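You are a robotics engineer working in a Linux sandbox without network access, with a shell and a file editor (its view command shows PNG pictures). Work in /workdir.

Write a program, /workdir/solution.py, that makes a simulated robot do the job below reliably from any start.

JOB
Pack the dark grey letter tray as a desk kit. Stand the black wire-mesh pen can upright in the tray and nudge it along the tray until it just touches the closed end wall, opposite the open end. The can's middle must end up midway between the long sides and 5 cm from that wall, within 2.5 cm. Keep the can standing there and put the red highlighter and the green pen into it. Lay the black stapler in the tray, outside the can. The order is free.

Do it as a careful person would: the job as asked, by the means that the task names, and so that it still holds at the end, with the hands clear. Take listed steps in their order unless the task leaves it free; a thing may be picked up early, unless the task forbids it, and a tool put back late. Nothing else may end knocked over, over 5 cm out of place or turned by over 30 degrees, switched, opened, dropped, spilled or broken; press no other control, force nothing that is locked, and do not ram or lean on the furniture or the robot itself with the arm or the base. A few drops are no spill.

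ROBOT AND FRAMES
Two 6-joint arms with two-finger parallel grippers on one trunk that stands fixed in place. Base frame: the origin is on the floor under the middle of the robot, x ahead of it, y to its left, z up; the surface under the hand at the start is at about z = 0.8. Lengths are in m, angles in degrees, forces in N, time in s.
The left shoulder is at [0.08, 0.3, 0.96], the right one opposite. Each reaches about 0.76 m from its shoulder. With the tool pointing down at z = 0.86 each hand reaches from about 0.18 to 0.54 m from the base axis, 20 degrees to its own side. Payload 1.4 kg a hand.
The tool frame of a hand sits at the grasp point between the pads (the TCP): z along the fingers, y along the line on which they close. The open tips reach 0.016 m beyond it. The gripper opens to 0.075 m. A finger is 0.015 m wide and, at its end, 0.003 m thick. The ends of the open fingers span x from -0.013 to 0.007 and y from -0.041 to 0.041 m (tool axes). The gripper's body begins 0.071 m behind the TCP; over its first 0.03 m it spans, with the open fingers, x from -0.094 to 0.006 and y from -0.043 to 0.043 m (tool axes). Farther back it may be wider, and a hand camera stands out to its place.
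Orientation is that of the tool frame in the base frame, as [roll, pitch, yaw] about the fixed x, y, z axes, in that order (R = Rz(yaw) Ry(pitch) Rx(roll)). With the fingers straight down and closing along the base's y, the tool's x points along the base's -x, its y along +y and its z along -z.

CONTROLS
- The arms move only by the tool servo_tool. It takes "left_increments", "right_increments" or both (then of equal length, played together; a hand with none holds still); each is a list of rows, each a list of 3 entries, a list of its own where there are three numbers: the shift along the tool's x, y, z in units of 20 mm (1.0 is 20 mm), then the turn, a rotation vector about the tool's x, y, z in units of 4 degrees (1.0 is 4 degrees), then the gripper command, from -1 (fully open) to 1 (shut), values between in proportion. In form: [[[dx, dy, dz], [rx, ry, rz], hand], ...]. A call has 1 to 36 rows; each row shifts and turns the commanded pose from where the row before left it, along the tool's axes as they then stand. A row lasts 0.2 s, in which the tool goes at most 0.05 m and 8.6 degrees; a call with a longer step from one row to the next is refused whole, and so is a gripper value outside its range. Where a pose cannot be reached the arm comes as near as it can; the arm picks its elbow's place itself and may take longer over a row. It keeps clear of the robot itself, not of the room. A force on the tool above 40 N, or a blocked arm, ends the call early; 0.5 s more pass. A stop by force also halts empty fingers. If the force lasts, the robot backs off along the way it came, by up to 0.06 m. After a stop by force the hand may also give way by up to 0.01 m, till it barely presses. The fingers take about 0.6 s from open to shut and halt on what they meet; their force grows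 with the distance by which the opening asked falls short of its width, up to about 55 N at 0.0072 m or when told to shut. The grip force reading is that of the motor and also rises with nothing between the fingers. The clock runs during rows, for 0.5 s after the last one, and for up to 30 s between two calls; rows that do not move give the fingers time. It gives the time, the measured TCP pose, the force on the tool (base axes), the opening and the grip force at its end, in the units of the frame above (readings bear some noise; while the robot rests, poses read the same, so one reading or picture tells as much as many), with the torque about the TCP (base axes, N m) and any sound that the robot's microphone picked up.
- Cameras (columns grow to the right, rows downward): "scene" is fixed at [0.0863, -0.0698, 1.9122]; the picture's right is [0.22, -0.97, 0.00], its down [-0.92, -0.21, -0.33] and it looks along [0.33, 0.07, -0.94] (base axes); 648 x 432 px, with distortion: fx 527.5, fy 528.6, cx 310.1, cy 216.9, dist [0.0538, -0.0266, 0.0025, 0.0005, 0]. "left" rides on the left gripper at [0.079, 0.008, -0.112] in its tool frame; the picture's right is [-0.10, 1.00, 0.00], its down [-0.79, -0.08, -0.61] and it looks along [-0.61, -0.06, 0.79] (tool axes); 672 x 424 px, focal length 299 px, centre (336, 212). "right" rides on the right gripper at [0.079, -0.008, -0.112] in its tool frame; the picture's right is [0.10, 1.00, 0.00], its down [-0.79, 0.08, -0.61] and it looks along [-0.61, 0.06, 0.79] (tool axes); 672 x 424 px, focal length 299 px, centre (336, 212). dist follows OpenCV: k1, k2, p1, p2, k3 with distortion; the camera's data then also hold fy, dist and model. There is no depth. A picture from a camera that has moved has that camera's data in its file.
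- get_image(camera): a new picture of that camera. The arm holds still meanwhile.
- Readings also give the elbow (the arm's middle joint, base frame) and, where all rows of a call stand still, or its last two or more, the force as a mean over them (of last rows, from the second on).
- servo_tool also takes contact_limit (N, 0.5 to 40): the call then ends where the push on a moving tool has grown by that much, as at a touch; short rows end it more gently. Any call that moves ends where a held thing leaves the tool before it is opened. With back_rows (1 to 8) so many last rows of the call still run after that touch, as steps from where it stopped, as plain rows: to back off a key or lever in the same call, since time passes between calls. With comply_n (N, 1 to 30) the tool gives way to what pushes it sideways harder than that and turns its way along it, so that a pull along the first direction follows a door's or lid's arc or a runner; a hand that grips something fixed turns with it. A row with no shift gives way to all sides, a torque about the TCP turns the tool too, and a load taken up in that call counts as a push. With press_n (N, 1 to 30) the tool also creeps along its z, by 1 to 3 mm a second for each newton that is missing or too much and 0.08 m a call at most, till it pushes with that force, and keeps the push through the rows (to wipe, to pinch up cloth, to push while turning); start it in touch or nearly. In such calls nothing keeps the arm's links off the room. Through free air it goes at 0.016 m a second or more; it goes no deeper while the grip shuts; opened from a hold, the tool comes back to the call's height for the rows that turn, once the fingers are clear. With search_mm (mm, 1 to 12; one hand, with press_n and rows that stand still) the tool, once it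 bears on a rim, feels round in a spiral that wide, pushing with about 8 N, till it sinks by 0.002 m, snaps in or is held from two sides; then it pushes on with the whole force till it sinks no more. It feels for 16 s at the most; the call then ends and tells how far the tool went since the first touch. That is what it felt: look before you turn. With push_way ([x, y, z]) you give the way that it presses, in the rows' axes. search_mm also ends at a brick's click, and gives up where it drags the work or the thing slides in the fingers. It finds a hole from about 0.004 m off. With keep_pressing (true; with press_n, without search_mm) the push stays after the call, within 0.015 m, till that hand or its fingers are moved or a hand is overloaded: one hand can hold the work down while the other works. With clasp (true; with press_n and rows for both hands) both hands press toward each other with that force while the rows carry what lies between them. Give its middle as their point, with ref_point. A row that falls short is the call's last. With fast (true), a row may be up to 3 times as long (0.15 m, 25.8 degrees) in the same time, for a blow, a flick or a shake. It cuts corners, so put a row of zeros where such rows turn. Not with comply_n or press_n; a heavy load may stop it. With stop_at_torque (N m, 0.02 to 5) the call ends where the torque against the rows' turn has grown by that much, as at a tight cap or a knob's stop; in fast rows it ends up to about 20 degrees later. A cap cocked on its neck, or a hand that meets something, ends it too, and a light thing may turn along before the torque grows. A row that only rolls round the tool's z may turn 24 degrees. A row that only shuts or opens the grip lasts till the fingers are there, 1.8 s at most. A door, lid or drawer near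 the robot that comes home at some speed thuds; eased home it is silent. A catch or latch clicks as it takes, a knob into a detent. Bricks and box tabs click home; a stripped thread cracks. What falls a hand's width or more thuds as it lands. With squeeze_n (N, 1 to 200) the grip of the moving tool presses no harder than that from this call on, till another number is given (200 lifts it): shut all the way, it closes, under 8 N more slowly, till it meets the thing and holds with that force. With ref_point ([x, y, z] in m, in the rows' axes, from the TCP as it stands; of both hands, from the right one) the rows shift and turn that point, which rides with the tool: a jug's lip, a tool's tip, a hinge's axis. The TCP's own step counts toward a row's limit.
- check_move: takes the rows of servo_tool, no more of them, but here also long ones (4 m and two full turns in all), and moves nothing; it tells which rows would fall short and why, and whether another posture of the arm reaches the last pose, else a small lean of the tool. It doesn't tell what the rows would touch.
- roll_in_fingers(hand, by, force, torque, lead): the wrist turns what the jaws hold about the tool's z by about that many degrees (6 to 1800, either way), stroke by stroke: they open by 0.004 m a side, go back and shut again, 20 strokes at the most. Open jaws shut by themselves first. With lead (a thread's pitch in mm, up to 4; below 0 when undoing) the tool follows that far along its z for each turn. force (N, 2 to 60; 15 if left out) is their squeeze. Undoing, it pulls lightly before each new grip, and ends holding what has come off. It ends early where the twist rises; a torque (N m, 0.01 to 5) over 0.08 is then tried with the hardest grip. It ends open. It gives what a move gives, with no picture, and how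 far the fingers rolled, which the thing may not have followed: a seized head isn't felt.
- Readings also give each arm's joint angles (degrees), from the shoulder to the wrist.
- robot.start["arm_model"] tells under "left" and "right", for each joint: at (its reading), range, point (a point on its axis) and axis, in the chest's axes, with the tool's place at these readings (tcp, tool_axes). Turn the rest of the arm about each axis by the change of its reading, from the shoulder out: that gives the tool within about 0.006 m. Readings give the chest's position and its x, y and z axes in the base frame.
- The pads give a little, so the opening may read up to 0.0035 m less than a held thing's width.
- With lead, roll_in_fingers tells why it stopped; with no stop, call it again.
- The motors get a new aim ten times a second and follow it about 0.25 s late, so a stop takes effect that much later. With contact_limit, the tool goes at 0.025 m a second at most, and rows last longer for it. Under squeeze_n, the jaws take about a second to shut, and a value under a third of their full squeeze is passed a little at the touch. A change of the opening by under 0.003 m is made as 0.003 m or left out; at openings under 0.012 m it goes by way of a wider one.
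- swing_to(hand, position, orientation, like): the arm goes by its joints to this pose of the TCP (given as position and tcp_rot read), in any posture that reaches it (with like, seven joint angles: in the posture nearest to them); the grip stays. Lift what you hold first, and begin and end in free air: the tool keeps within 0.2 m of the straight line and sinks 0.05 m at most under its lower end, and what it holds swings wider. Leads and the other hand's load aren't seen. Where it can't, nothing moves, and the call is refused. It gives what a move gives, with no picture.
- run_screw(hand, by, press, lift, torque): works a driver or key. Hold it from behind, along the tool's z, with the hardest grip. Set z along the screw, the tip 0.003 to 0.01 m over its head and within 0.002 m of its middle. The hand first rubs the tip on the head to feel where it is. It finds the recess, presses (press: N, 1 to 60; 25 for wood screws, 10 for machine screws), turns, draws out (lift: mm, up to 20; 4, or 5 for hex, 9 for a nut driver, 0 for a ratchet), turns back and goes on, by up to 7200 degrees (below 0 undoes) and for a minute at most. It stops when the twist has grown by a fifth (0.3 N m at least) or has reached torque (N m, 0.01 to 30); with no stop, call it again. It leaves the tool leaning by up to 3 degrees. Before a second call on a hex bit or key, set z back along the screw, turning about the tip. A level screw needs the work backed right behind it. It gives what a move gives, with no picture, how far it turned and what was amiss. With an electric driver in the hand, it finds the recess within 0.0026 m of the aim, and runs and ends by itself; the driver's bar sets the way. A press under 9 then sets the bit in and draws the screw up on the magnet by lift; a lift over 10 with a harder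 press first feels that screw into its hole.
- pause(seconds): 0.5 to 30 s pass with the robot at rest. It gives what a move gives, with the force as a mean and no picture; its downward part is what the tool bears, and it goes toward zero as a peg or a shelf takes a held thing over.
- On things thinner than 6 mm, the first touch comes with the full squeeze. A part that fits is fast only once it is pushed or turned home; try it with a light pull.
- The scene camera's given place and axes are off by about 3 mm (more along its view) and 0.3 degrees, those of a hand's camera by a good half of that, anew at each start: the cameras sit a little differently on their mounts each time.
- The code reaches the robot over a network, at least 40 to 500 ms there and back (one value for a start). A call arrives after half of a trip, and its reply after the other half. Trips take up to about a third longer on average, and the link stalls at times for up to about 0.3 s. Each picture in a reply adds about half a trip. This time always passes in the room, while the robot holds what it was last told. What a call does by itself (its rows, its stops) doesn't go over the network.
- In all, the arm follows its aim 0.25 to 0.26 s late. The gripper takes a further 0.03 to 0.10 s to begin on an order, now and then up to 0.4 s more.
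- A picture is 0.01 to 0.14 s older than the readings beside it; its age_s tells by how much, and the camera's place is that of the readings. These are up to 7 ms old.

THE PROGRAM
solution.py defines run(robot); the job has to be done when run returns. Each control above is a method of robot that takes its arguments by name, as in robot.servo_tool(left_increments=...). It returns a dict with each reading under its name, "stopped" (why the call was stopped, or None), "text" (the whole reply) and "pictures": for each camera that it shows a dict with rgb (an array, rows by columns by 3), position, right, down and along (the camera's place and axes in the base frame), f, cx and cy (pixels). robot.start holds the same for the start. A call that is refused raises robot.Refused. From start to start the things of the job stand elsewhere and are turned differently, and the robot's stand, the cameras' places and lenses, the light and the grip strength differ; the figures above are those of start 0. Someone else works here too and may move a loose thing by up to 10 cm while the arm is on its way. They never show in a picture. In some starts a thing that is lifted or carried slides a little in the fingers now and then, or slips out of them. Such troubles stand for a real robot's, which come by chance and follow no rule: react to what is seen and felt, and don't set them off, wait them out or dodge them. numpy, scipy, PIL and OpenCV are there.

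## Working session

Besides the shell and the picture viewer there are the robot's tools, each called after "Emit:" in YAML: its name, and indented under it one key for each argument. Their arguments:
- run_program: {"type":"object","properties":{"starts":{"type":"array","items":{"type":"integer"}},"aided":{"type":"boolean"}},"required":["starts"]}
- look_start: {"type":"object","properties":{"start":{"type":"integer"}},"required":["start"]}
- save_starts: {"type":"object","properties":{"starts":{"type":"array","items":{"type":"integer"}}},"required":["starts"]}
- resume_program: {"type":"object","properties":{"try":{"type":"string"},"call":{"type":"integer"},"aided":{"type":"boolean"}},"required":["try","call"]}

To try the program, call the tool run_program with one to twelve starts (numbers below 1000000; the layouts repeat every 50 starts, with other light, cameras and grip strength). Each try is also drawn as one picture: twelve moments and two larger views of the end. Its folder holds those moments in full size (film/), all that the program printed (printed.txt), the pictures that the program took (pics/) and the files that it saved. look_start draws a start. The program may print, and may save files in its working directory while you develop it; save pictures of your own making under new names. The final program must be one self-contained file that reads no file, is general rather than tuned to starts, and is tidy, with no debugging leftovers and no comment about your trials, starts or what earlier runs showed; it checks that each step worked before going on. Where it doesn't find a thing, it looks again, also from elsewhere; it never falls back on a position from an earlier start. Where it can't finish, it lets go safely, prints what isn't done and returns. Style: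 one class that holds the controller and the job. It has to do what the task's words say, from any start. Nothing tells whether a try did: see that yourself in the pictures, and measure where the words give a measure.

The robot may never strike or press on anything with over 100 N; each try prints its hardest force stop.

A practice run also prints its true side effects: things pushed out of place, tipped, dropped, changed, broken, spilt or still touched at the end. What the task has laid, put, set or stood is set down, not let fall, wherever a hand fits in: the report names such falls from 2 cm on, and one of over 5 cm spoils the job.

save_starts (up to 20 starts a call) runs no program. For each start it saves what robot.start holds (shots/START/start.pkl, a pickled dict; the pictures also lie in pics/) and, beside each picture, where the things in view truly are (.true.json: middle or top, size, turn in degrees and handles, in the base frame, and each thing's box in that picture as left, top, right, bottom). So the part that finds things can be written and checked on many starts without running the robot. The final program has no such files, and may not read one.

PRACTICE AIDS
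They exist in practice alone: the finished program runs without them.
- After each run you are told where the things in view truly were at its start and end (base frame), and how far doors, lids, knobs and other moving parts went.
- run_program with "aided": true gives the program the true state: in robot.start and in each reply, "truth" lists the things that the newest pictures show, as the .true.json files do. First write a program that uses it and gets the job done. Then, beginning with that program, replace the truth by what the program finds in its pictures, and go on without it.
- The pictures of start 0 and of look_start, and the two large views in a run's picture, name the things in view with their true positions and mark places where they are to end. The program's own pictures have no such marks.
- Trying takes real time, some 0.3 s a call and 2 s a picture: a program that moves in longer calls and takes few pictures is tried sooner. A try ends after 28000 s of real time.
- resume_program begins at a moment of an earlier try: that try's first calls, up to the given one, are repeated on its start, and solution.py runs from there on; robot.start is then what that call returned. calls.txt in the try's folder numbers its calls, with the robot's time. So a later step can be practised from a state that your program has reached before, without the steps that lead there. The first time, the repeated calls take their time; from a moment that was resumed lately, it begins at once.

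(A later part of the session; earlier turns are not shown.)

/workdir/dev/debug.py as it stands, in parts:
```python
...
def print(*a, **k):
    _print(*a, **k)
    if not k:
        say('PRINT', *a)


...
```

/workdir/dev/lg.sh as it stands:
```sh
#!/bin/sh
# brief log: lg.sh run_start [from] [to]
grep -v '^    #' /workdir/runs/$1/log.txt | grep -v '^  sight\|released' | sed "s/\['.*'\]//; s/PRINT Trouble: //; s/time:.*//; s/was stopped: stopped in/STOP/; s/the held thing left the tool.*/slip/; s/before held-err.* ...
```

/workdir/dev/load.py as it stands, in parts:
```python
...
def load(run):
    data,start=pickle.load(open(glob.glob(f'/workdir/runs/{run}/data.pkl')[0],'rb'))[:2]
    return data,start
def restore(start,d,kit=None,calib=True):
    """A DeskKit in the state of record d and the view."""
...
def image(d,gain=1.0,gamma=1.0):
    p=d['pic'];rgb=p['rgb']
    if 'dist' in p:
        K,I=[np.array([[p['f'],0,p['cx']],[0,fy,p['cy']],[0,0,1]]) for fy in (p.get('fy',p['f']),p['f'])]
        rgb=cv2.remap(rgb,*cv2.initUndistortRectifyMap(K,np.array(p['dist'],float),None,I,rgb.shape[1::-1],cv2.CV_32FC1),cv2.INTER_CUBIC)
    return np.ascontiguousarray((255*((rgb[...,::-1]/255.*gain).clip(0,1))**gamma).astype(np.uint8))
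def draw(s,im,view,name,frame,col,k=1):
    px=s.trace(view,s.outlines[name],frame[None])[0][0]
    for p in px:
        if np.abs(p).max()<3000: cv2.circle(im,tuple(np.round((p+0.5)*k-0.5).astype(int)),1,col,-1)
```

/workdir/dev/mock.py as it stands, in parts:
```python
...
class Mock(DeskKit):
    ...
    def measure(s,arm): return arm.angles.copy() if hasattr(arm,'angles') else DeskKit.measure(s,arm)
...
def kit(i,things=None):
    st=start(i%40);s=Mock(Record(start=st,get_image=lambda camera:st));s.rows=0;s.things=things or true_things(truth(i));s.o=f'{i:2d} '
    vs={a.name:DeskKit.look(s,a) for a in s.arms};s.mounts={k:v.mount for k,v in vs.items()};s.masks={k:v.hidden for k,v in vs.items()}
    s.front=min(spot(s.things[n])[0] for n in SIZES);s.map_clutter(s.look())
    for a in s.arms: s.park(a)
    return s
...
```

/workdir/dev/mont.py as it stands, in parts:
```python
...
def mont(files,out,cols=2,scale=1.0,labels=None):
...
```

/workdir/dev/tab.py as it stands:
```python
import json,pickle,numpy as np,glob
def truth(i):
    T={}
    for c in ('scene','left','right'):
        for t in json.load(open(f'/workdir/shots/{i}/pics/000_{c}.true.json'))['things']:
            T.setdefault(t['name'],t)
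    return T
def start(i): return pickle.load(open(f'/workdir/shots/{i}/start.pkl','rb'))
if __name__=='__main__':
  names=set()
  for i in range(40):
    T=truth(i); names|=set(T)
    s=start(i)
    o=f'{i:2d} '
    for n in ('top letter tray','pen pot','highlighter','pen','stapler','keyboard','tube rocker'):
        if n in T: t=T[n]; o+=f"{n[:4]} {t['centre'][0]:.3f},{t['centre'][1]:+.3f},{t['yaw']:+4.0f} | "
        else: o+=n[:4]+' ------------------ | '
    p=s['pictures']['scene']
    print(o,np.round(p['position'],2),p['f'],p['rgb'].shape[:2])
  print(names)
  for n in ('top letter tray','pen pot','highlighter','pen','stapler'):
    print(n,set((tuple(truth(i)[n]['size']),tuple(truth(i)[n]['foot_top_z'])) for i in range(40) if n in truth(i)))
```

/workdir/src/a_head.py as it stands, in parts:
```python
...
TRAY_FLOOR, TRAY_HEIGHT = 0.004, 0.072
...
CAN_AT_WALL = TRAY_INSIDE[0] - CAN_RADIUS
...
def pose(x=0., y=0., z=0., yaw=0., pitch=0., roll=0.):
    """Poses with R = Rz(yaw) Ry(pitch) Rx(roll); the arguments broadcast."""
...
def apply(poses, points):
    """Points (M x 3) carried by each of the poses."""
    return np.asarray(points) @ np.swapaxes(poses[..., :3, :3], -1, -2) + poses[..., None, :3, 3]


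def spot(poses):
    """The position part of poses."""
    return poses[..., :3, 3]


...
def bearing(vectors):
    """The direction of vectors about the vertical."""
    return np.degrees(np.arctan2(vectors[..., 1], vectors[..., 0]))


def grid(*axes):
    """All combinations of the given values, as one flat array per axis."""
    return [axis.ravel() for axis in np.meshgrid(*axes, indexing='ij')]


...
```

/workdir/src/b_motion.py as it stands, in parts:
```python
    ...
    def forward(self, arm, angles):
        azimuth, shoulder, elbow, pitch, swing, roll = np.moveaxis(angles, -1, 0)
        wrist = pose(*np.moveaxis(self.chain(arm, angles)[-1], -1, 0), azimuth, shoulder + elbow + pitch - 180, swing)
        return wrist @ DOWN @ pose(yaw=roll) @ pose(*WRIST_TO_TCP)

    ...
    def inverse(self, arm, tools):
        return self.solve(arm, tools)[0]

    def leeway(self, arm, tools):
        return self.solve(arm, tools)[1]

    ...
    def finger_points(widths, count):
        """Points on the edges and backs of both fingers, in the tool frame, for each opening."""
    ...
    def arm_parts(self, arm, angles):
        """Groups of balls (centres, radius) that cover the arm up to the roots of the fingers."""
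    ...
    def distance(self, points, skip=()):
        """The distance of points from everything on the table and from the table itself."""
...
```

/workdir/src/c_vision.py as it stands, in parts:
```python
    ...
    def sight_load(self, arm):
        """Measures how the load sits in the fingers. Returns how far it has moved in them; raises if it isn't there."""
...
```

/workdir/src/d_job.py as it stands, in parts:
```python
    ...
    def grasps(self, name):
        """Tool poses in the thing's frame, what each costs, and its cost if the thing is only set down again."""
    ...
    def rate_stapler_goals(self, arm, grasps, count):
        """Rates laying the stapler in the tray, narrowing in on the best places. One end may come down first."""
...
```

```bash
cd /workdir && cat > dev/t10.py <<'E'
from mock import *
for i in map(int,sys.argv[1:]):
    s=kit(i);s.things['can']=s.things['tray']@pose(CAN_AT_WALL,0,TRAY_FLOOR);s.done={'can','nudge'}
    G,own=s.grasps('stapler');heading,along,lean=grid([0,180],[-0.04,-0.026,-0.012,0,0.015,0.03],[-20,-10,0,10,20,30,38,44,49,53,57])
    for arm in s.arms:
        t0=time.time()
        c,tools,ways=s.rate_stapler_goals(arm,G,300)
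        c=c+own[:,None]
        for g in np.argsort(c.min(1))[:3]:
            k=c[g].argmin()
            if not np.isfinite(c[g,k]): continue
            t=tools[g,k];f=inv(s.things['tray'])@t@inv(G[g]);a=s.inverse(arm,t)
            parts=[(s.distance(p,('stapler',))-r).min() for p,r in s.arm_parts(arm,a)]
            fg=s.distance(apply(t,s.finger_points(0.058,8)),('stapler','table','floor')).min()
            print(i,arm.name[0],'cost %.1f own %.1f'%(c[g,k],own[g]),'grasp',heading[g],along[g],lean[g],'at',(spot(f)*1e3).round(),'yaw %.0f lean %.0f'%(bearing(f[:3,0]),np.degrees(np.arcsin(-f[2,0]))),a.round(),'room %.0f'%s.leeway(arm,t),'gaps',(np.array([fg]+parts[:5])*1e3).round())
E
export OMP_NUM_THREADS=1 OPENBLAS_NUM_THREADS=1; (python3 dev/t10.py 4 9 > /tmp/a & python3 dev/t10.py 6 25 >/tmp/b; wait); cat /tmp/a /tmp/b
```

```text
4 l cost 4.8 own 1.1 grasp 180 0.0 57 at [-23.  34.  11.] yaw 21 lean 5 [-20.  76.  32.  10.   3.  -2.] room 4 gaps [ 7.  7. 29. 26. 10. 36.]
4 l cost 4.9 own 1.2 grasp 180 0.015 57 at [-11.  36.  12.] yaw 24 lean 6 [-21.  77.  30.  10.   6.  -3.] room 3 gaps [ 9.  9. 31. 23. 10. 39.]
4 l cost 5.5 own 1.4 grasp 180 -0.012 57 at [-30.  30.  11.] yaw 23 lean 6 [-21.  74.  37.   6.   5.  -3.] room 8 gaps [ 5.  7. 29. 20.  8. 38.]
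4 r cost 9.3 own 0.9 grasp 180 0.0 53 at [56. 35. 19.] yaw 66 lean 12 [33. 78. 29.  9. -5.  2.] room 2 gaps [ 4.  9. 40. 34. 15. 65.]
4 r cost 10.5 own 1.1 grasp 180 -0.012 49 at [59. 30. 21.] yaw 74 lean 13 [32. 75. 33. 10.  4. -2.] room 4 gaps [ 4. 10. 42. 43. 19. 73.]
4 r cost 10.6 own 1.2 grasp 180 0.015 57 at [47. 36. 20.] yaw 68 lean 13 [32. 81. 25.  4. -3.  1.] room 0 gaps [ 7.  6. 35. 24.  6. 57.]
9 l cost 5.4 own 1.2 grasp 0 -0.012 53 at [ 21. -31.  12.] yaw 90 lean -6 [-15.  75.  31.  15.  -1.   1.] room 4 gaps [10.  8. 41. 43. 18. 72.]
9 l cost 5.9 own 1.9 grasp 0 -0.026 53 at [ 27. -20.  11.] yaw 91 lean -5 [-15.  74.  33.  14.   0.  -0.] room 5 gaps [ 7.  7. 40. 44. 19. 73.]
9 l cost 6.2 own 1.9 grasp 180 -0.026 53 at [ 34. -16.  12.] yaw -90 lean 6 [-16.  76.  30.  15.  -0.   0.] room 3 gaps [11.  7. 39. 42. 21. 71.]
6 l cost 7.5 own 1.2 grasp 180 0.015 57 at [-11.  46.  16.] yaw 13 lean 9 [-22.  78.  29.   6.  -2.   1.] room 2 gaps [ 5.  5. 24. 18.  7. 29.]
6 l cost 7.9 own 1.8 grasp 180 0.03 57 at [ 7. 45. 15.] yaw 25 lean 8 [-24.  79.  27.   9.  10.  -5.] room 1 gaps [ 6.  5. 32. 18.  6. 42.]
6 l cost 8.1 own 1.8 grasp 0 0.03 57 at [10. 49. 13.] yaw -159 lean -7 [-23.  78.  28.   9.   6.  -3.] room 2 gaps [ 4.  4. 29. 23.  8. 39.]
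6 r cost 6.2 own 1.1 grasp 180 0.0 57 at [57. 34. 12.] yaw 74 lean 6 [29. 73. 38.  6.  7. -3.] room 9 gaps [ 4.  4. 36. 32. 13. 63.]
6 r cost 6.8 own 0.9 grasp 180 0.0 53 at [51. 33. 15.] yaw 75 lean 8 [28. 78. 27. 15.  8. -5.] room 1 gaps [ 7.  9. 41. 35. 21. 68.]
6 r cost 7.0 own 1.4 grasp 180 -0.012 57 at [54. 29.  7.] yaw 79 lean 2 [27. 79. 26. 17. 11. -7.] room 0 gaps [ 4.  4. 36. 37. 18. 66.]
25 l cost 0.5 own 0.3 grasp 180 0.0 30 at [-19.  10.   4.] yaw 92 lean -0 [ -3.  64.  40.  46.   5. -10.] room 11 gaps [ 46.  58.  86.  33.  23. 104.]
25 l cost 0.5 own 0.3 grasp 0 0.0 30 at [4. 8. 4.] yaw -88 lean -0 [-0. 62. 43. 45.  4. -7.] room 14 gaps [24. 38. 67. 32. 22. 98.]
25 l cost 0.6 own 0.5 grasp 0 0.0 38 at [-12.  14.   5.] yaw -86 lean 1 [ -3.  52.  64.  27.   8. -11.] room 46 gaps [44. 47. 74. 27. 23. 92.]
25 r cost 15.1 own 1.2 grasp 0 -0.012 53 at [-104.   37.   19.] yaw -56 lean -11 [41. 78. 29.  9. -1.  0.] room 2 gaps [ 2.  6. 38. 30.  6. 65.]
25 r cost 16.2 own 1.1 grasp 0 -0.012 49 at [-108.   37.   22.] yaw -61 lean -14 [42. 79. 26. 12. -6.  3.] room 0 gaps [ 2.  9. 41. 29.  3. 71.]
25 r cost 16.6 own 1.1 grasp 0 0.0 57 at [-106.   37.   19.] yaw -63 lean -11 [42. 81. 25.  6. -8.  3.] room 0 gaps [ 1.  3. 33. 25.  5. 59.]
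```

```bash
cd /workdir && for r in 011_start32 011_start4 011_start18 011_start2; do echo == $r; awk '/^NUDGE/{f=1} f{print} /^SURVEY/{if(f){f=0}}' runs/$r/log.txt | grep -v "jaws\|travel\|park\|check\|withdraw\|approach" | sed "s/| sta.*\]  *can in/ can in/" | cut -c1-170 | head -36; done
```

```text
== 011_start32
NUDGE from [69 2 5]
    #61 t152 l descend<nudge<nudge n5 at [722 181 923] e[-2 0 -7] a0.9 F[12 -0 0] w0.0553  
  sight #62 l descend<nudge<nudge [ -4  61  43  21 -16 -42] off [-0.2  1.4 -2.   2.9  2.5 -2. ] jump [1 1 -1] tra 0.90/0.2[-1 3]+1 *can 0.78/0.5[-4 2]
    #63 t153 l descend<nudge<nudge n3 at [722 181 913] e[0 0 1] a0.2 F[10 -1 0] w0.0553  
    #64 t155 l descend<nudge<nudge n4 at [722 180 898] e[0 -0 1] a0.3 F[-2 0 2] w0.0553  
    #65 t156 l descend<nudge<nudge n3 at [720 179 885] e[-1 -1 -3] a0.2 F[1 -0 2] w0.0553  
  sight #66 l nudge<nudge<_run_code [ -4  60  53  10 -16 -42] off [-0.1  1.2 -2.   3.2  2.  -2.6] jump [-1 -0 2] *can 0.48/0.7[-3 1]
  MOVED #67 pen pot [678 158 853] by [-3 0 0] yaw 173.0 173.0 tilt 0
    #67 t158 l nudge<nudge n4 at [708 178 891] e[1 0 3] a0.3 F[11 0 -1] w0.0553  
  MOVED #68 pen pot [675 158 853] by [-28 -5 0] yaw 173.0 172.0 tilt 0
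    #68 t161 l nudge<nudge n11 at [674 172 895] e[4 1 7] a1.6 F[7 -0 -1] w0.0553  
  MOVED #69 pen pot [647 153 853] by [-16 -4 0] yaw 172.0 172.0 tilt 0
    #69 t163 l nudge<nudge n11 at [656 168 896] e[6 1 8] a1.3 F[7 1 0] w0.0554  
  MOVED #71 pen pot [631 149 853] by [-2 0 0] yaw 172.0 172.0 tilt 0
  push left 1.5 w 0.055 [ -5.  58.  59.   9. -13. -44.] [709 177 888]
SURVEY #77 tra 0.77/1.0[1 3]+1 | can^ 0.72/0.8[-2 1]  can in tray [120 -0 6] true [118 -1 4]
NUDGE from [119 -0 6]
    #242 t572 l descend<nudge<nudge n4 at [673 175 934] e[0 -1 3] a0.3 F[-10 2 -1] w0.0600  
  sight #243 l descend<nudge<nudge [ -9  56  39  43  -1 -48] off [ 0.4  2.1 -3.1  2.6  1.7 -1.5] jump [3 3 2] tra 0.76/0.5[4 2]+1 *can 0.65/0.5[1 2] sta 0.04/0.6[4 -3]+17
    #244 t575 l descend<nudge<nudge n5 at [671 177 908] e[-1 1 -5] a0.8 F[8 -0 0] w0.0600  
    #245 t576 l descend<nudge<nudge n3 at [672 176 903] e[0 -0 4] a0.4 F[8 -1 1] w0.0600  
    #246 t578 l descend<nudge<nudge n4 at [673 176 890] e[1 -0 -0] a0.4 F[1 -0 2] w0.0600  
  sight #247 l nudge<nudge<_run_code [ -9  56  49  34  -1 -47] off [ 0.5  2.5 -4.1  3.7  1.4 -1.7] jump [-1 0 1] tra 0.66/0.5[3 1]+1 *can 0.61/0.7[-1 2] sta 0.14/0.3[4 -3
    #248 t580 l nudge<nudge n3 at [667 176 892] e[1 1 2] a0.2 F[9 -0 0] w0.0600  
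  MOVED #249 pen pot [630 149 853] by [-5 -3 0] yaw 172.0 173.0 tilt 0
    #249 t581 l nudge<nudge n5 at [657 171 892] e[2 1 2] a0.6 F[8 -0 0] w0.0600  
    #250 t583 l nudge<nudge n5 at [655 170 894] e[5 2 3] a1.0 F[8 0 0] w0.0600  
  push left 0.9 w 0.060 [ -9.  54.  54.  34.   1. -50.] [659 171 890]
SURVEY #258 tra 0.78/1.0[3 3]+1 | can^ 0.62/0.9[1 3]  can in tray [126 2 7] true [124 2 4]
== 011_start4
NUDGE from [59 34 5]
    #136 t322 l descend<nudge<nudge n3 at [698 51 942] e[-0 1 8] a0.5 F[-3 1 1] w0.0452  
  sight #137 l descend<nudge<nudge [-21  65  30  31 -11  48] off [-0.2 -1.   2.1 -0.8  0.4  0.3] jump [1 -1 2] tra 0.62/0.4[-3 -1]+0 *can 0.87/0.4[-5 1]
    #138 t324 l descend<nudge<nudge n5 at [699 50 906] e[-1 0 -13] a0.9 F[2 0 1] w0.0452  
    #139 t325 l descend<nudge<nudge n2 at [702 48 917] e[1 -1 10] a0.8 F[-8 4 -1] w0.0452  
    #140 t327 l descend<nudge<nudge n5 at [701 48 894] e[0 -1 -4] a0.2 F[2 -1 1] w0.0452  
  sight #141 l nudge<nudge<_run_code [-22  69  31  28 -10  47] off [-0.1 -1.   2.1 -0.7  0.5  0.7] jump [0 1 -0] tra 0.48/0.2[-3 -1]+1 *can 0.66/0.6[-5 0]
    #142 t330 l nudge<nudge n6 at [694 65 902] e[1 -1 4] a0.5 F[14 -6 -0] w0.0452  
  MOVED #143 pen pot [692 100 853] by [-2 28 0] yaw 147.0 136.0 tilt 0
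    #143 t333 l nudge<nudge n14 at [669 111 896] e[-2 -1 -2] a0.4 F[7 -2 0] w0.0452  
  MOVED #144 pen pot [690 128 853] by [2 10 0] yaw 136.0 127.0 tilt 0
    #144 t336 l nudge<nudge n12 at [660 135 897] e[1 1 -1] a0.4 F[6 -1 -1] w0.0452  
  MOVED #145 pen pot [692 138 853] by [3 -1 0] yaw 127.0 130.0 tilt 0
  push left 1.6 w 0.045 [-21.  61.  46.  21. -11.  49.] [693 64 897]
SURVEY #152 tra 0.69/1.0[-2 -3]+0 | can^ 0.68/1.0[-1 -3]  can in tray [74 3 6] true [75 4 4]
NUDGE from [74 3 6]
    #160 t385 l descend<nudge<nudge n4 at [720 93 929] e[-0 2 -4] a0.8 F[-15 3 -1] w0.0561  
  sight #161 l descend<nudge<nudge [-17  66  31  28  -9  43] off [-0.7 -0.4  1.5 -1.3  0.7  0.7] jump [-0 -3 -1] tra 0.71/0.3[-2 -1]+0 *can 0.90/0.5[-3 -3]
    #162 t387 l descend<nudge<nudge n3 at [717 91 913] e[-1 -1 -3] a0.4 F[8 -3 1] w0.0561  
    #163 t388 l descend<nudge<nudge n3 at [719 93 908] e[0 1 5] a0.6 F[-0 -1 2] w0.0561  
    #164 t390 l descend<nudge<nudge n4 at [718 91 892] e[-0 -1 -2] a0.2 F[0 1 2] w0.0561  
  sight #165 l nudge<nudge<_run_code [-17  65  41  19  -9  42] off [-0.6 -0.4  1.  -0.6  0.7  0.8] jump [0 2 1] tra 0.75/0.2[-1 -1]+0 *can 0.51/0.5[-4 -3]
  MOVED #166 pen pot [696 137 853] by [-3 1 0] yaw 130.0 131.0 tilt 0
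    #166 t392 l nudge<nudge n5 at [708 100 895] e[1 -0 1] a0.5 F[9 -4 0] w0.0561  
  MOVED #167 pen pot [693 138 853] by [-17 16 0] yaw 131.0 133.0 tilt 0
    #167 t395 l nudge<nudge n10 at [684 123 899] e[3 -3 5] a1.2 F[6 -3 -0] w0.0561  
  MOVED #168 pen pot [676 154 853] by [-11 12 0] yaw 133.0 135.0 tilt 0
    #168 t398 l nudge<nudge n11 at [671 136 901] e[2 -3 6] a1.4 F[6 -2 0] w0.0561  
  MOVED #169 pen pot [665 166 853] by [2 1 0] yaw 135.0 137.0 tilt 0
  MOVED #170 pen pot [667 167 853] by [-3 1 0] yaw 137.0 137.0 tilt 0
  push left 2.3 w 0.056 [-17.  60.  51.  14.  -9.  43.] [709 102 894]
SURVEY #176 tra 0.70/1.0[-2 -3]+0 | can^ 0.74/0.8[-5 -2]  can in tray [121 -0 6] true [119 -1 4]
== 011_start18
NUDGE from [51 -0 5]
    #90 t211 l descend<nudge<nudge n4 at [618 111 934] e[0 -1 1] a0.2 F[2 -1 2] w0.0442  
  sight #91 l descend<nudge<nudge [-20  39  78   9   9 -11] off [ 0.1 -2.9  4.2 -1.5 -0.1 -2.4] jump [-1 1 -3] tra 0.75/0.4[-7 -0]+0 *can 0.53/0.8[-1 -0]
    #92 t213 l descend<nudge<nudge n4 at [619 113 916] e[0 0 -0] a0.3 F[0 -0 2] w0.0442  
    #93 t215 l descend<nudge<nudge n3 at [618 112 901] e[-1 -1 -2] a0.4 F[0 0 0] w0.0442  
    #94 t216 l descend<nudge<nudge n3 at [620 113 897] e[1 1 2] a0.3 F[-2 -0 1] w0.0442  
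  sight #95 l nudge<nudge<_run_code [-20  42  82   3   9 -11] off [ 0.  -2.6  4.2 -1.8 -0.2 -2.4] jump [0 -1 -1] tra 0.67/0.4[-7 0]+0 *can 0.70/0.6[-2 -0]
  MOVED #96 pen pot [686 110 853] by [5 -2 0] yaw 74.0 73.0 tilt 0
    #96 t218 l nudge<nudge n6 at [636 115 894] e[-1 1 -2] a0.4 F[-8 2 1] w0.0442  
  MOVED #97 pen pot [691 108 853] by [47 3 0] yaw 73.0 72.0 tilt 0
    #97 t222 l nudge<nudge n14 at [685 117 895] e[-0 -2 -0] a0.4 F[-12 4 -1] w0.0442  
  MOVED #98 pen pot [738 111 853] by [23 4 0] yaw 72.0 72.0 tilt 0
    #98 t225 l nudge<nudge n12 at [710 121 895] e[-0 -1 -0] a0.3 F[-9 3 -1] w0.0442  
  push left 1.0 w 0.044 [-19.  42.  81.   3.   8. -13.] [634 114 895]
SURVEY #106 tra 0.78/1.0[-5 -0]+0 | can^ 0.73/1.0[-2 0]  can in tray [124 -2 5] true [121 -1 4]
NUDGE from [119 -2 8]
    #380 t916 l descend<nudge<nudge n5 at [693 91 927] e[2 -0 0] a0.2 F[3 -1 2] w0.0482  
  sight #381 l descend<nudge<nudge [-15  61  42  24  -2 -45] off [ 0.1 -3.   4.7 -0.8 -0.8 -3. ] jump [-1 -2 -1] tra 0.71/0.2[-4 -2]+0 *can 0.53/0.7[-4 -1]
    #382 t918 l descend<nudge<nudge n5 at [691 92 903] e[-1 -1 -2] a0.2 F[-5 0 2] w0.0482  
    #383 t920 l descend<nudge<nudge n4 at [693 93 891] e[0 1 2] a0.2 F[1 -1 3] w0.0482  
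    #384 t921 l descend<nudge<nudge n4 at [692 92 878] e[-0 -1 -1] a0.2 F[-0 0 2] w0.0482  
  sight #385 l nudge<nudge<_run_code [-15  63  50  15  -2 -44] off [-0.1 -3.5  6.4 -2.4 -0.1 -2.6] jump [-1 -1 -2] tra 0.78/0.2[-5 -2]+0 *can 0.81/0.7[-3 -2] sta 0.60/0.2
    #386 t924 l nudge<nudge n3 at [697 93 878] e[1 0 -0] a0.2 F[-16 4 0] w0.0482  
    #387 t925 l nudge<nudge n4 at [705 97 877] e[-2 -0 -1] a0.4 F[-14 3 0] w0.0482  
  MOVED #388 pen pot [761 115 853] by [4 -1 0] yaw 72.0 73.0 tilt 0
    #388 t926 l nudge<nudge n4 at [710 98 877] e[-3 -1 -1] a0.8 F[-10 2 -0] w0.0482  
  push left 0.6 w 0.048 [-14.  64.  47.  18.  -4. -47.] [705 97 879]
SURVEY #400 tra 0.80/1.0[-4 -0]+0 | can^ 0.65/1.0[-4 1]  can in tray [126 -3 7] true [124 -2 4]
== 011_start2
NUDGE from [68 33 6]
    #97 t245 l descend<nudge<nudge n4 at [698 144 931] e[-0 -0 -2] a0.2 F[-7 3 -1] w0.0393  
  sight #98 l descend<nudge<nudge [-19  58  44  27  12  44] off [-0.5  0.9 -0.7 -0.2  1.1  0.3] jump [2 -0 1] tra 0.83/0.4[2 -3]+0 *can 0.69/0.5[1 -5]
    #99 t248 l descend<nudge<nudge n4 at [700 143 919] e[1 -1 2] a0.5 F[-8 3 0] w0.0393  
    #100 t249 l descend<nudge<nudge n4 at [698 143 902] e[0 -1 -3] a0.5 F[-6 2 0] w0.0393  
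    #101 t250 l descend<nudge<nudge n3 at [697 145 895] e[-2 1 -1] a0.5 F[7 -2 -0] w0.0393  
  sight #102 l nudge<nudge<_run_code [-19  59  50  22  12  44] off [-0.6  1.2 -1.4  0.7  1.3  0.3] jump [-1 -0 -1] tra 0.77/0.2[2 -3]+0 *can 0.68/0.5[-0 -4]
    #103 t253 l nudge<nudge n5 at [688 158 899] e[1 -1 3] a0.5 F[8 -4 -1] w0.0393  
  MOVED #104 pen pot [668 198 853] by [-17 34 0] yaw 144.0 144.0 tilt 0
    #104 t256 l nudge<nudge n13 at [668 196 902] e[5 -2 6] a1.9 F[6 -3 0] w0.0393  
  MOVED #105 pen pot [651 232 853] by [-13 19 0] yaw 144.0 144.0 tilt 0
    #105 t260 l nudge<nudge n13 at [654 215 902] e[3 -2 7] a1.1 F[6 -1 0] w0.0393  
  push left 1.2 w 0.038 [-18.  56.  57.  18.  12.  45.] [690 158 896]
SURVEY #113 tra 0.54/1.0[2 -3]+0 | can^ 0.60/0.8[0 -4]  can in tray [122 0 6] true [120 -0 4]
```

```bash
cd /workdir && grep -h "FALLEN" runs/011_*/log.txt | cut -c1-120; for s in 2 9 18; do echo "=== $s"; dev/lg.sh 011_start$s 1 44 | grep -v "^SURVEY\|load #"; done; cat runs/011_start9/report.txt 2>/dev/null | head; ls runs/011_start9
```

```text
SURVEY #66 tra 0.67/1.0[-2 -3]+0 | can 0.47/1.0[0 -2] FALLEN -97 | sta 0.84/1.0[-0 -4]-0 | hig 0.70/1.0[-0 -1]-0 | pen 0
SURVEY #220 tra 0.36/1.0[-54 40]+0 | can^ - | can^ 0.32/0.4[-150 -32] FALLEN -93 | sta 0.86/0.8[-2 1]-1 | hig 0.64/1.0[-
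=== 2
PLAN can right 2.4 stand [535 -13 800]
  MOVED #39 pen pot [679 -93 849] by [1 6 0] yaw 102.0 111.0 tilt 0
  release can [538 -6 850] yaw 126.0 tilt 1 foot 0.8
PLAN can left 0.3 stand None
  MOVED #68 pen pot [539 -7 849] by [-2 1 0] yaw 128.0 131.0 tilt 0
  release can [669 197 853] yaw 144.0 tilt 1 foot 0.804
NUDGE from [68 33 6]
  MOVED #104 pen pot [668 198 853] by [-17 34 0] yaw 144.0 144.0 tilt 0
  MOVED #105 pen pot [651 232 853] by [-13 19 0] yaw 144.0 144.0 tilt 0
  push left 1.2 w 0.038 [-18.  56.  57.  18.  12.  45.] [690 158 896]
PLAN stapler left 5.0 stand [465 138 800]
  MOVED #122 stapler [441 319 816] by [6 -69 0] yaw 131.0 138.0 tilt 0
the fingers met something on the way to the stapler
PLAN stapler left 5.1 stand [465 122 800]
  release stapler [466 125 816] yaw 62.0 tilt 0 foot 0.8
PLAN stapler left 3.3 stand None
  MOVED #196 pen pot [636 252 853] by [2 0 0] yaw 143.0 144.0 tilt 0
  release stapler [691 163 828] yaw 18.0 tilt 6 foot 0.804
  MOVED #197 stapler [691 163 828] by [-3 -1 -8] yaw 18.0 18.0 tilt 0
PLAN highlighter right 3.4 stand [486 -118 800]
  MOVED #216 highlighter [475 -190 808] by [5 2 0] yaw 120.0 121.0 tilt 34
  MOVED #224 letter tray [744 197 804] by [2 0 0] yaw 63.0 64.0 tilt None
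  release highlighter [488 -110 809] yaw -164.0 tilt 35 foot 0.797
PLAN highlighter left 1.7 stand None
=== 9
PLAN can right 3.4 stand [442 2 800]
  MOVED #34 pen pot [656 -186 849] by [-5 -1 1] yaw 136.0 129.0 tilt 1
  release can [442 7 852] yaw 148.0 tilt 5 foot 0.799
  MOVED #48 pen pot [442 7 852] by [2 2 -3] yaw 148.0 147.0 tilt 0
PLAN can left 2.3 stand None
  release can [734 63 859] yaw 171.0 tilt 10 foot 0.803
  MOVED #77 pen pot [734 63 859] by [3 -1 -6] yaw 171.0 163.0 tilt 0
NUDGE from [77 -53 5]
  MOVED #98 pen pot [737 62 853] by [2 -1 0] yaw 163.0 161.0 tilt 0
  MOVED #99 pen pot [739 61 853] by [26 -39 0] yaw 161.0 153.0 tilt 0
  MOVED #100 pen pot [765 22 853] by [14 -20 0] yaw 153.0 153.0 tilt 0
  push left 2.9 w 0.045 [-13.  55.  72. -16. -23.  16.] [702 94 898]
PLAN stapler left 6.5 stand None
the left hand does not see the stapler where it was
PLAN stapler left 7.2 stand None
  STOP #143 travel<show<approach<put 
the left arm STOP row 6 (left hand): slip
PLAN stapler left 6.6 stand None
  MOVED #162 stapler [384 326 816] by [2 -1 1] yaw -130.0 -130.0 tilt 2
  STOP #166 travel<show<approach<put 
the left arm STOP row 12 (left hand): slip
PLAN stapler left 6.9 stand None
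  MOVED #191 pen pot [779 2 853] by [2 -1 0] yaw 153.0 153.0 tilt 0
  MOVED #191 letter tray [809 121 804] by [2 -1 0] yaw 164.0 164.0 tilt None
  MOVED #198 pen pot [781 1 853] by [2 0 0] yaw 153.0 153.0 tilt 0
  release stapler [778 103 832] yaw 164.0 tilt 9 foot 0.804
  MOVED #199 stapler [778 103 832] by [4 -1 -12] yaw 164.0 164.0 tilt 0
=== 18
PLAN can right 2.9 stand [521 -122 800]
  MOVED #33 pen pot [727 -173 849] by [-3 5 2] yaw 56.0 54.0 tilt 3
  release can [532 -121 853] yaw 61.0 tilt 6 foot 0.799
  MOVED #47 pen pot [532 -121 853] by [-2 -1 -4] yaw 61.0 68.0 tilt 0
PLAN can left 0.5 stand None
  MOVED #62 pen pot [530 -122 849] by [-1 -3 1] yaw 68.0 67.0 tilt 2
  release can [683 114 856] yaw 86.0 tilt 5 foot 0.804
  MOVED #76 pen pot [683 114 856] by [3 -4 -3] yaw 86.0 74.0 tilt 0
NUDGE from [51 -0 5]
  MOVED #96 pen pot [686 110 853] by [5 -2 0] yaw 74.0 73.0 tilt 0
  MOVED #97 pen pot [691 108 853] by [47 3 0] yaw 73.0 72.0 tilt 0
  MOVED #98 pen pot [738 111 853] by [23 4 0] yaw 72.0 72.0 tilt 0
  push left 1.0 w 0.044 [-19.  42.  81.   3.   8. -13.] [634 114 895]
PLAN stapler left 1.1 stand None
  release stapler [579 111 821] yaw 118.0 tilt 1 foot 0.804
PLAN highlighter right 3.4 stand [450 -149 800]
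  MOVED #155 highlighter [481 -239 808] by [5 2 1] yaw -66.0 -67.0 tilt 32
  release highlighter [451 -146 809] yaw 15.0 tilt 32 foot 0.797
PLAN highlighter left 1.8 stand None
  MOVED #190 highlighter [451 -146 808] by [1 -2 1] yaw 15.0 16.0 tilt 36
the highlighter is not seen in the fingers
  release highlighter [412 157 809] yaw 91.0 tilt 37 foot 0.797
PLAN highlighter left 1.5 stand None
the highlighter is not seen in the fingers
calls.txt
data.pkl
film
film.png
log.txt
pics
printed.txt
solution.py
```

```bash
cd /workdir && grep -n -B5 -A9 "MOVED #122" runs/011_start2/log.txt | cut -c1-210; grep -h -B3 -A3 "MOVED.* by \[[-0-9 ]*[3-9][0-9][ \]]" runs/01[01]_*/log.txt | grep -A3 -B3 "MOVED" | grep -v nudge | grep -B2 -A1 "MOVED.*\(stapler\|highl\|pen \[\)" | cut -c1-130 | head -60
```

```text
107-    #116 t297 l travel<show<approach<pick n28 at [434 319 930] e[-1 -0 -2] a0.4 F[-1 1 -1] w0.0702  
108-  sight #117 l show<approach<pick [-1 33 74 75 -2 40] off [-0.6  0.4 -1.2  1.3  1.1 -0.7] jump [0 -3 2] tra 0.72/0.3[2 -3]+0 *sta 0.83/0.9[1 -4]-0 hig 0.45/1.0[1 -3]-0
109-    #118 t300 l travel<approach<pick n4 at [443 314 932] e[1 -1 0] a0.7 F[6 1 1] w0.0702  
110-    #120 t302 l descend<pick n5 at [443 315 895] e[1 1 -1] a0.3 F[-1 -0 2] w0.0702  
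111-  sight #121 l descend<pick [-2 33 82 65 -1 47] off [-0.6  0.2 -0.9  1.2  1.  -0.4] jump [-1 0 0] tra 0.62/0.4[2 -4]+0 *sta 0.84/0.9[2 -4]+0
112:  MOVED #122 stapler [441 319 816] by [6 -69 0] yaw 131.0 138.0 tilt 0
113-    #122 t305 l descend<pick n5 at [443 314 873] e[1 -0 1] a0.5 F[-1 0 1] w0.0702  
114-    #123 t306 l descend<pick n4 at [444 315 865] e[1 0 11] a0.3 F[5 1 9] w0.0702  
115-    #124 t308 l descend<pick n6 at [444 315 864] e[1 0 22] a1.1 F[4 1 19] w0.0702  
116-PRINT Trouble: the fingers met something on the way to the stapler
117-    #125 t311 l withdraw<rise<park<survey n9 at [448 315 930] e[4 1 -26] a1.3 F[-2 -0 -1] w0.0702  
118-    #126 t319 l travel<park<survey<survey n33 at [207 512 1035] e[-0 2 -3] a0.1 F[2 2 2] w0.0702  
119-    #129 t326 l travel<check<find<survey<survey n21 at [492 267 1015] e[1 1 1] a0.6 F[-6 -0 -4] w0.0702  
120-  sight #130 l check<find<survey<survey [-1 22 73 58 -7 -5] off [-0.6  0.1 -0.4  0.9  1.  -0.1] jump [-0 0 -2] *tra 0.65/0.8[2 -4]+0 can 0.61/0.8[1 -3]
121-    #131 t333 l travel<park<check<find<survey n19 at [204 510 1035] e[-2 -0 -3] a1.0 F[3 1 2] w0.0702  
```

```bash
cd /workdir && cat > dev/s2.py <<'E'
from load import *
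ims=[];lab=[]
for run,tags in [(a.split(':')[0],a.split(':')[1].split(',')) for a in sys.argv[1:]]:
    data,start=load(run)
    for d in data:
        if d['tag']=='sight_load' and str(d['call']) in tags:
            s,arm,v=restore(start,d);im=image(d,1,0.6)
            arm.load=Record(**d['held']);s.look=lambda a:v;n=arm.load.name
            tool=s.forward(arm,s.measure(arm));draw(s,im,v,n,tool@inv(arm.load.grasp),(0,0,255))
            s.sight_load(arm);draw(s,im,v,n,tool@inv(arm.load.grasp),(0,255,0))
            im[v.hidden>0]=(im[v.hidden>0]*0.8+[40,0,0]).astype(np.uint8)
            ims.append(im[:330]);lab.append(f"{run} #{d['call']}")
mont(ims[:6],'v/m.png',2,1.0,lab);print(len(ims))
E
python3 dev/s2.py 011_start4:96,102,108,114 011_start6:36,42
```

```text
6
```

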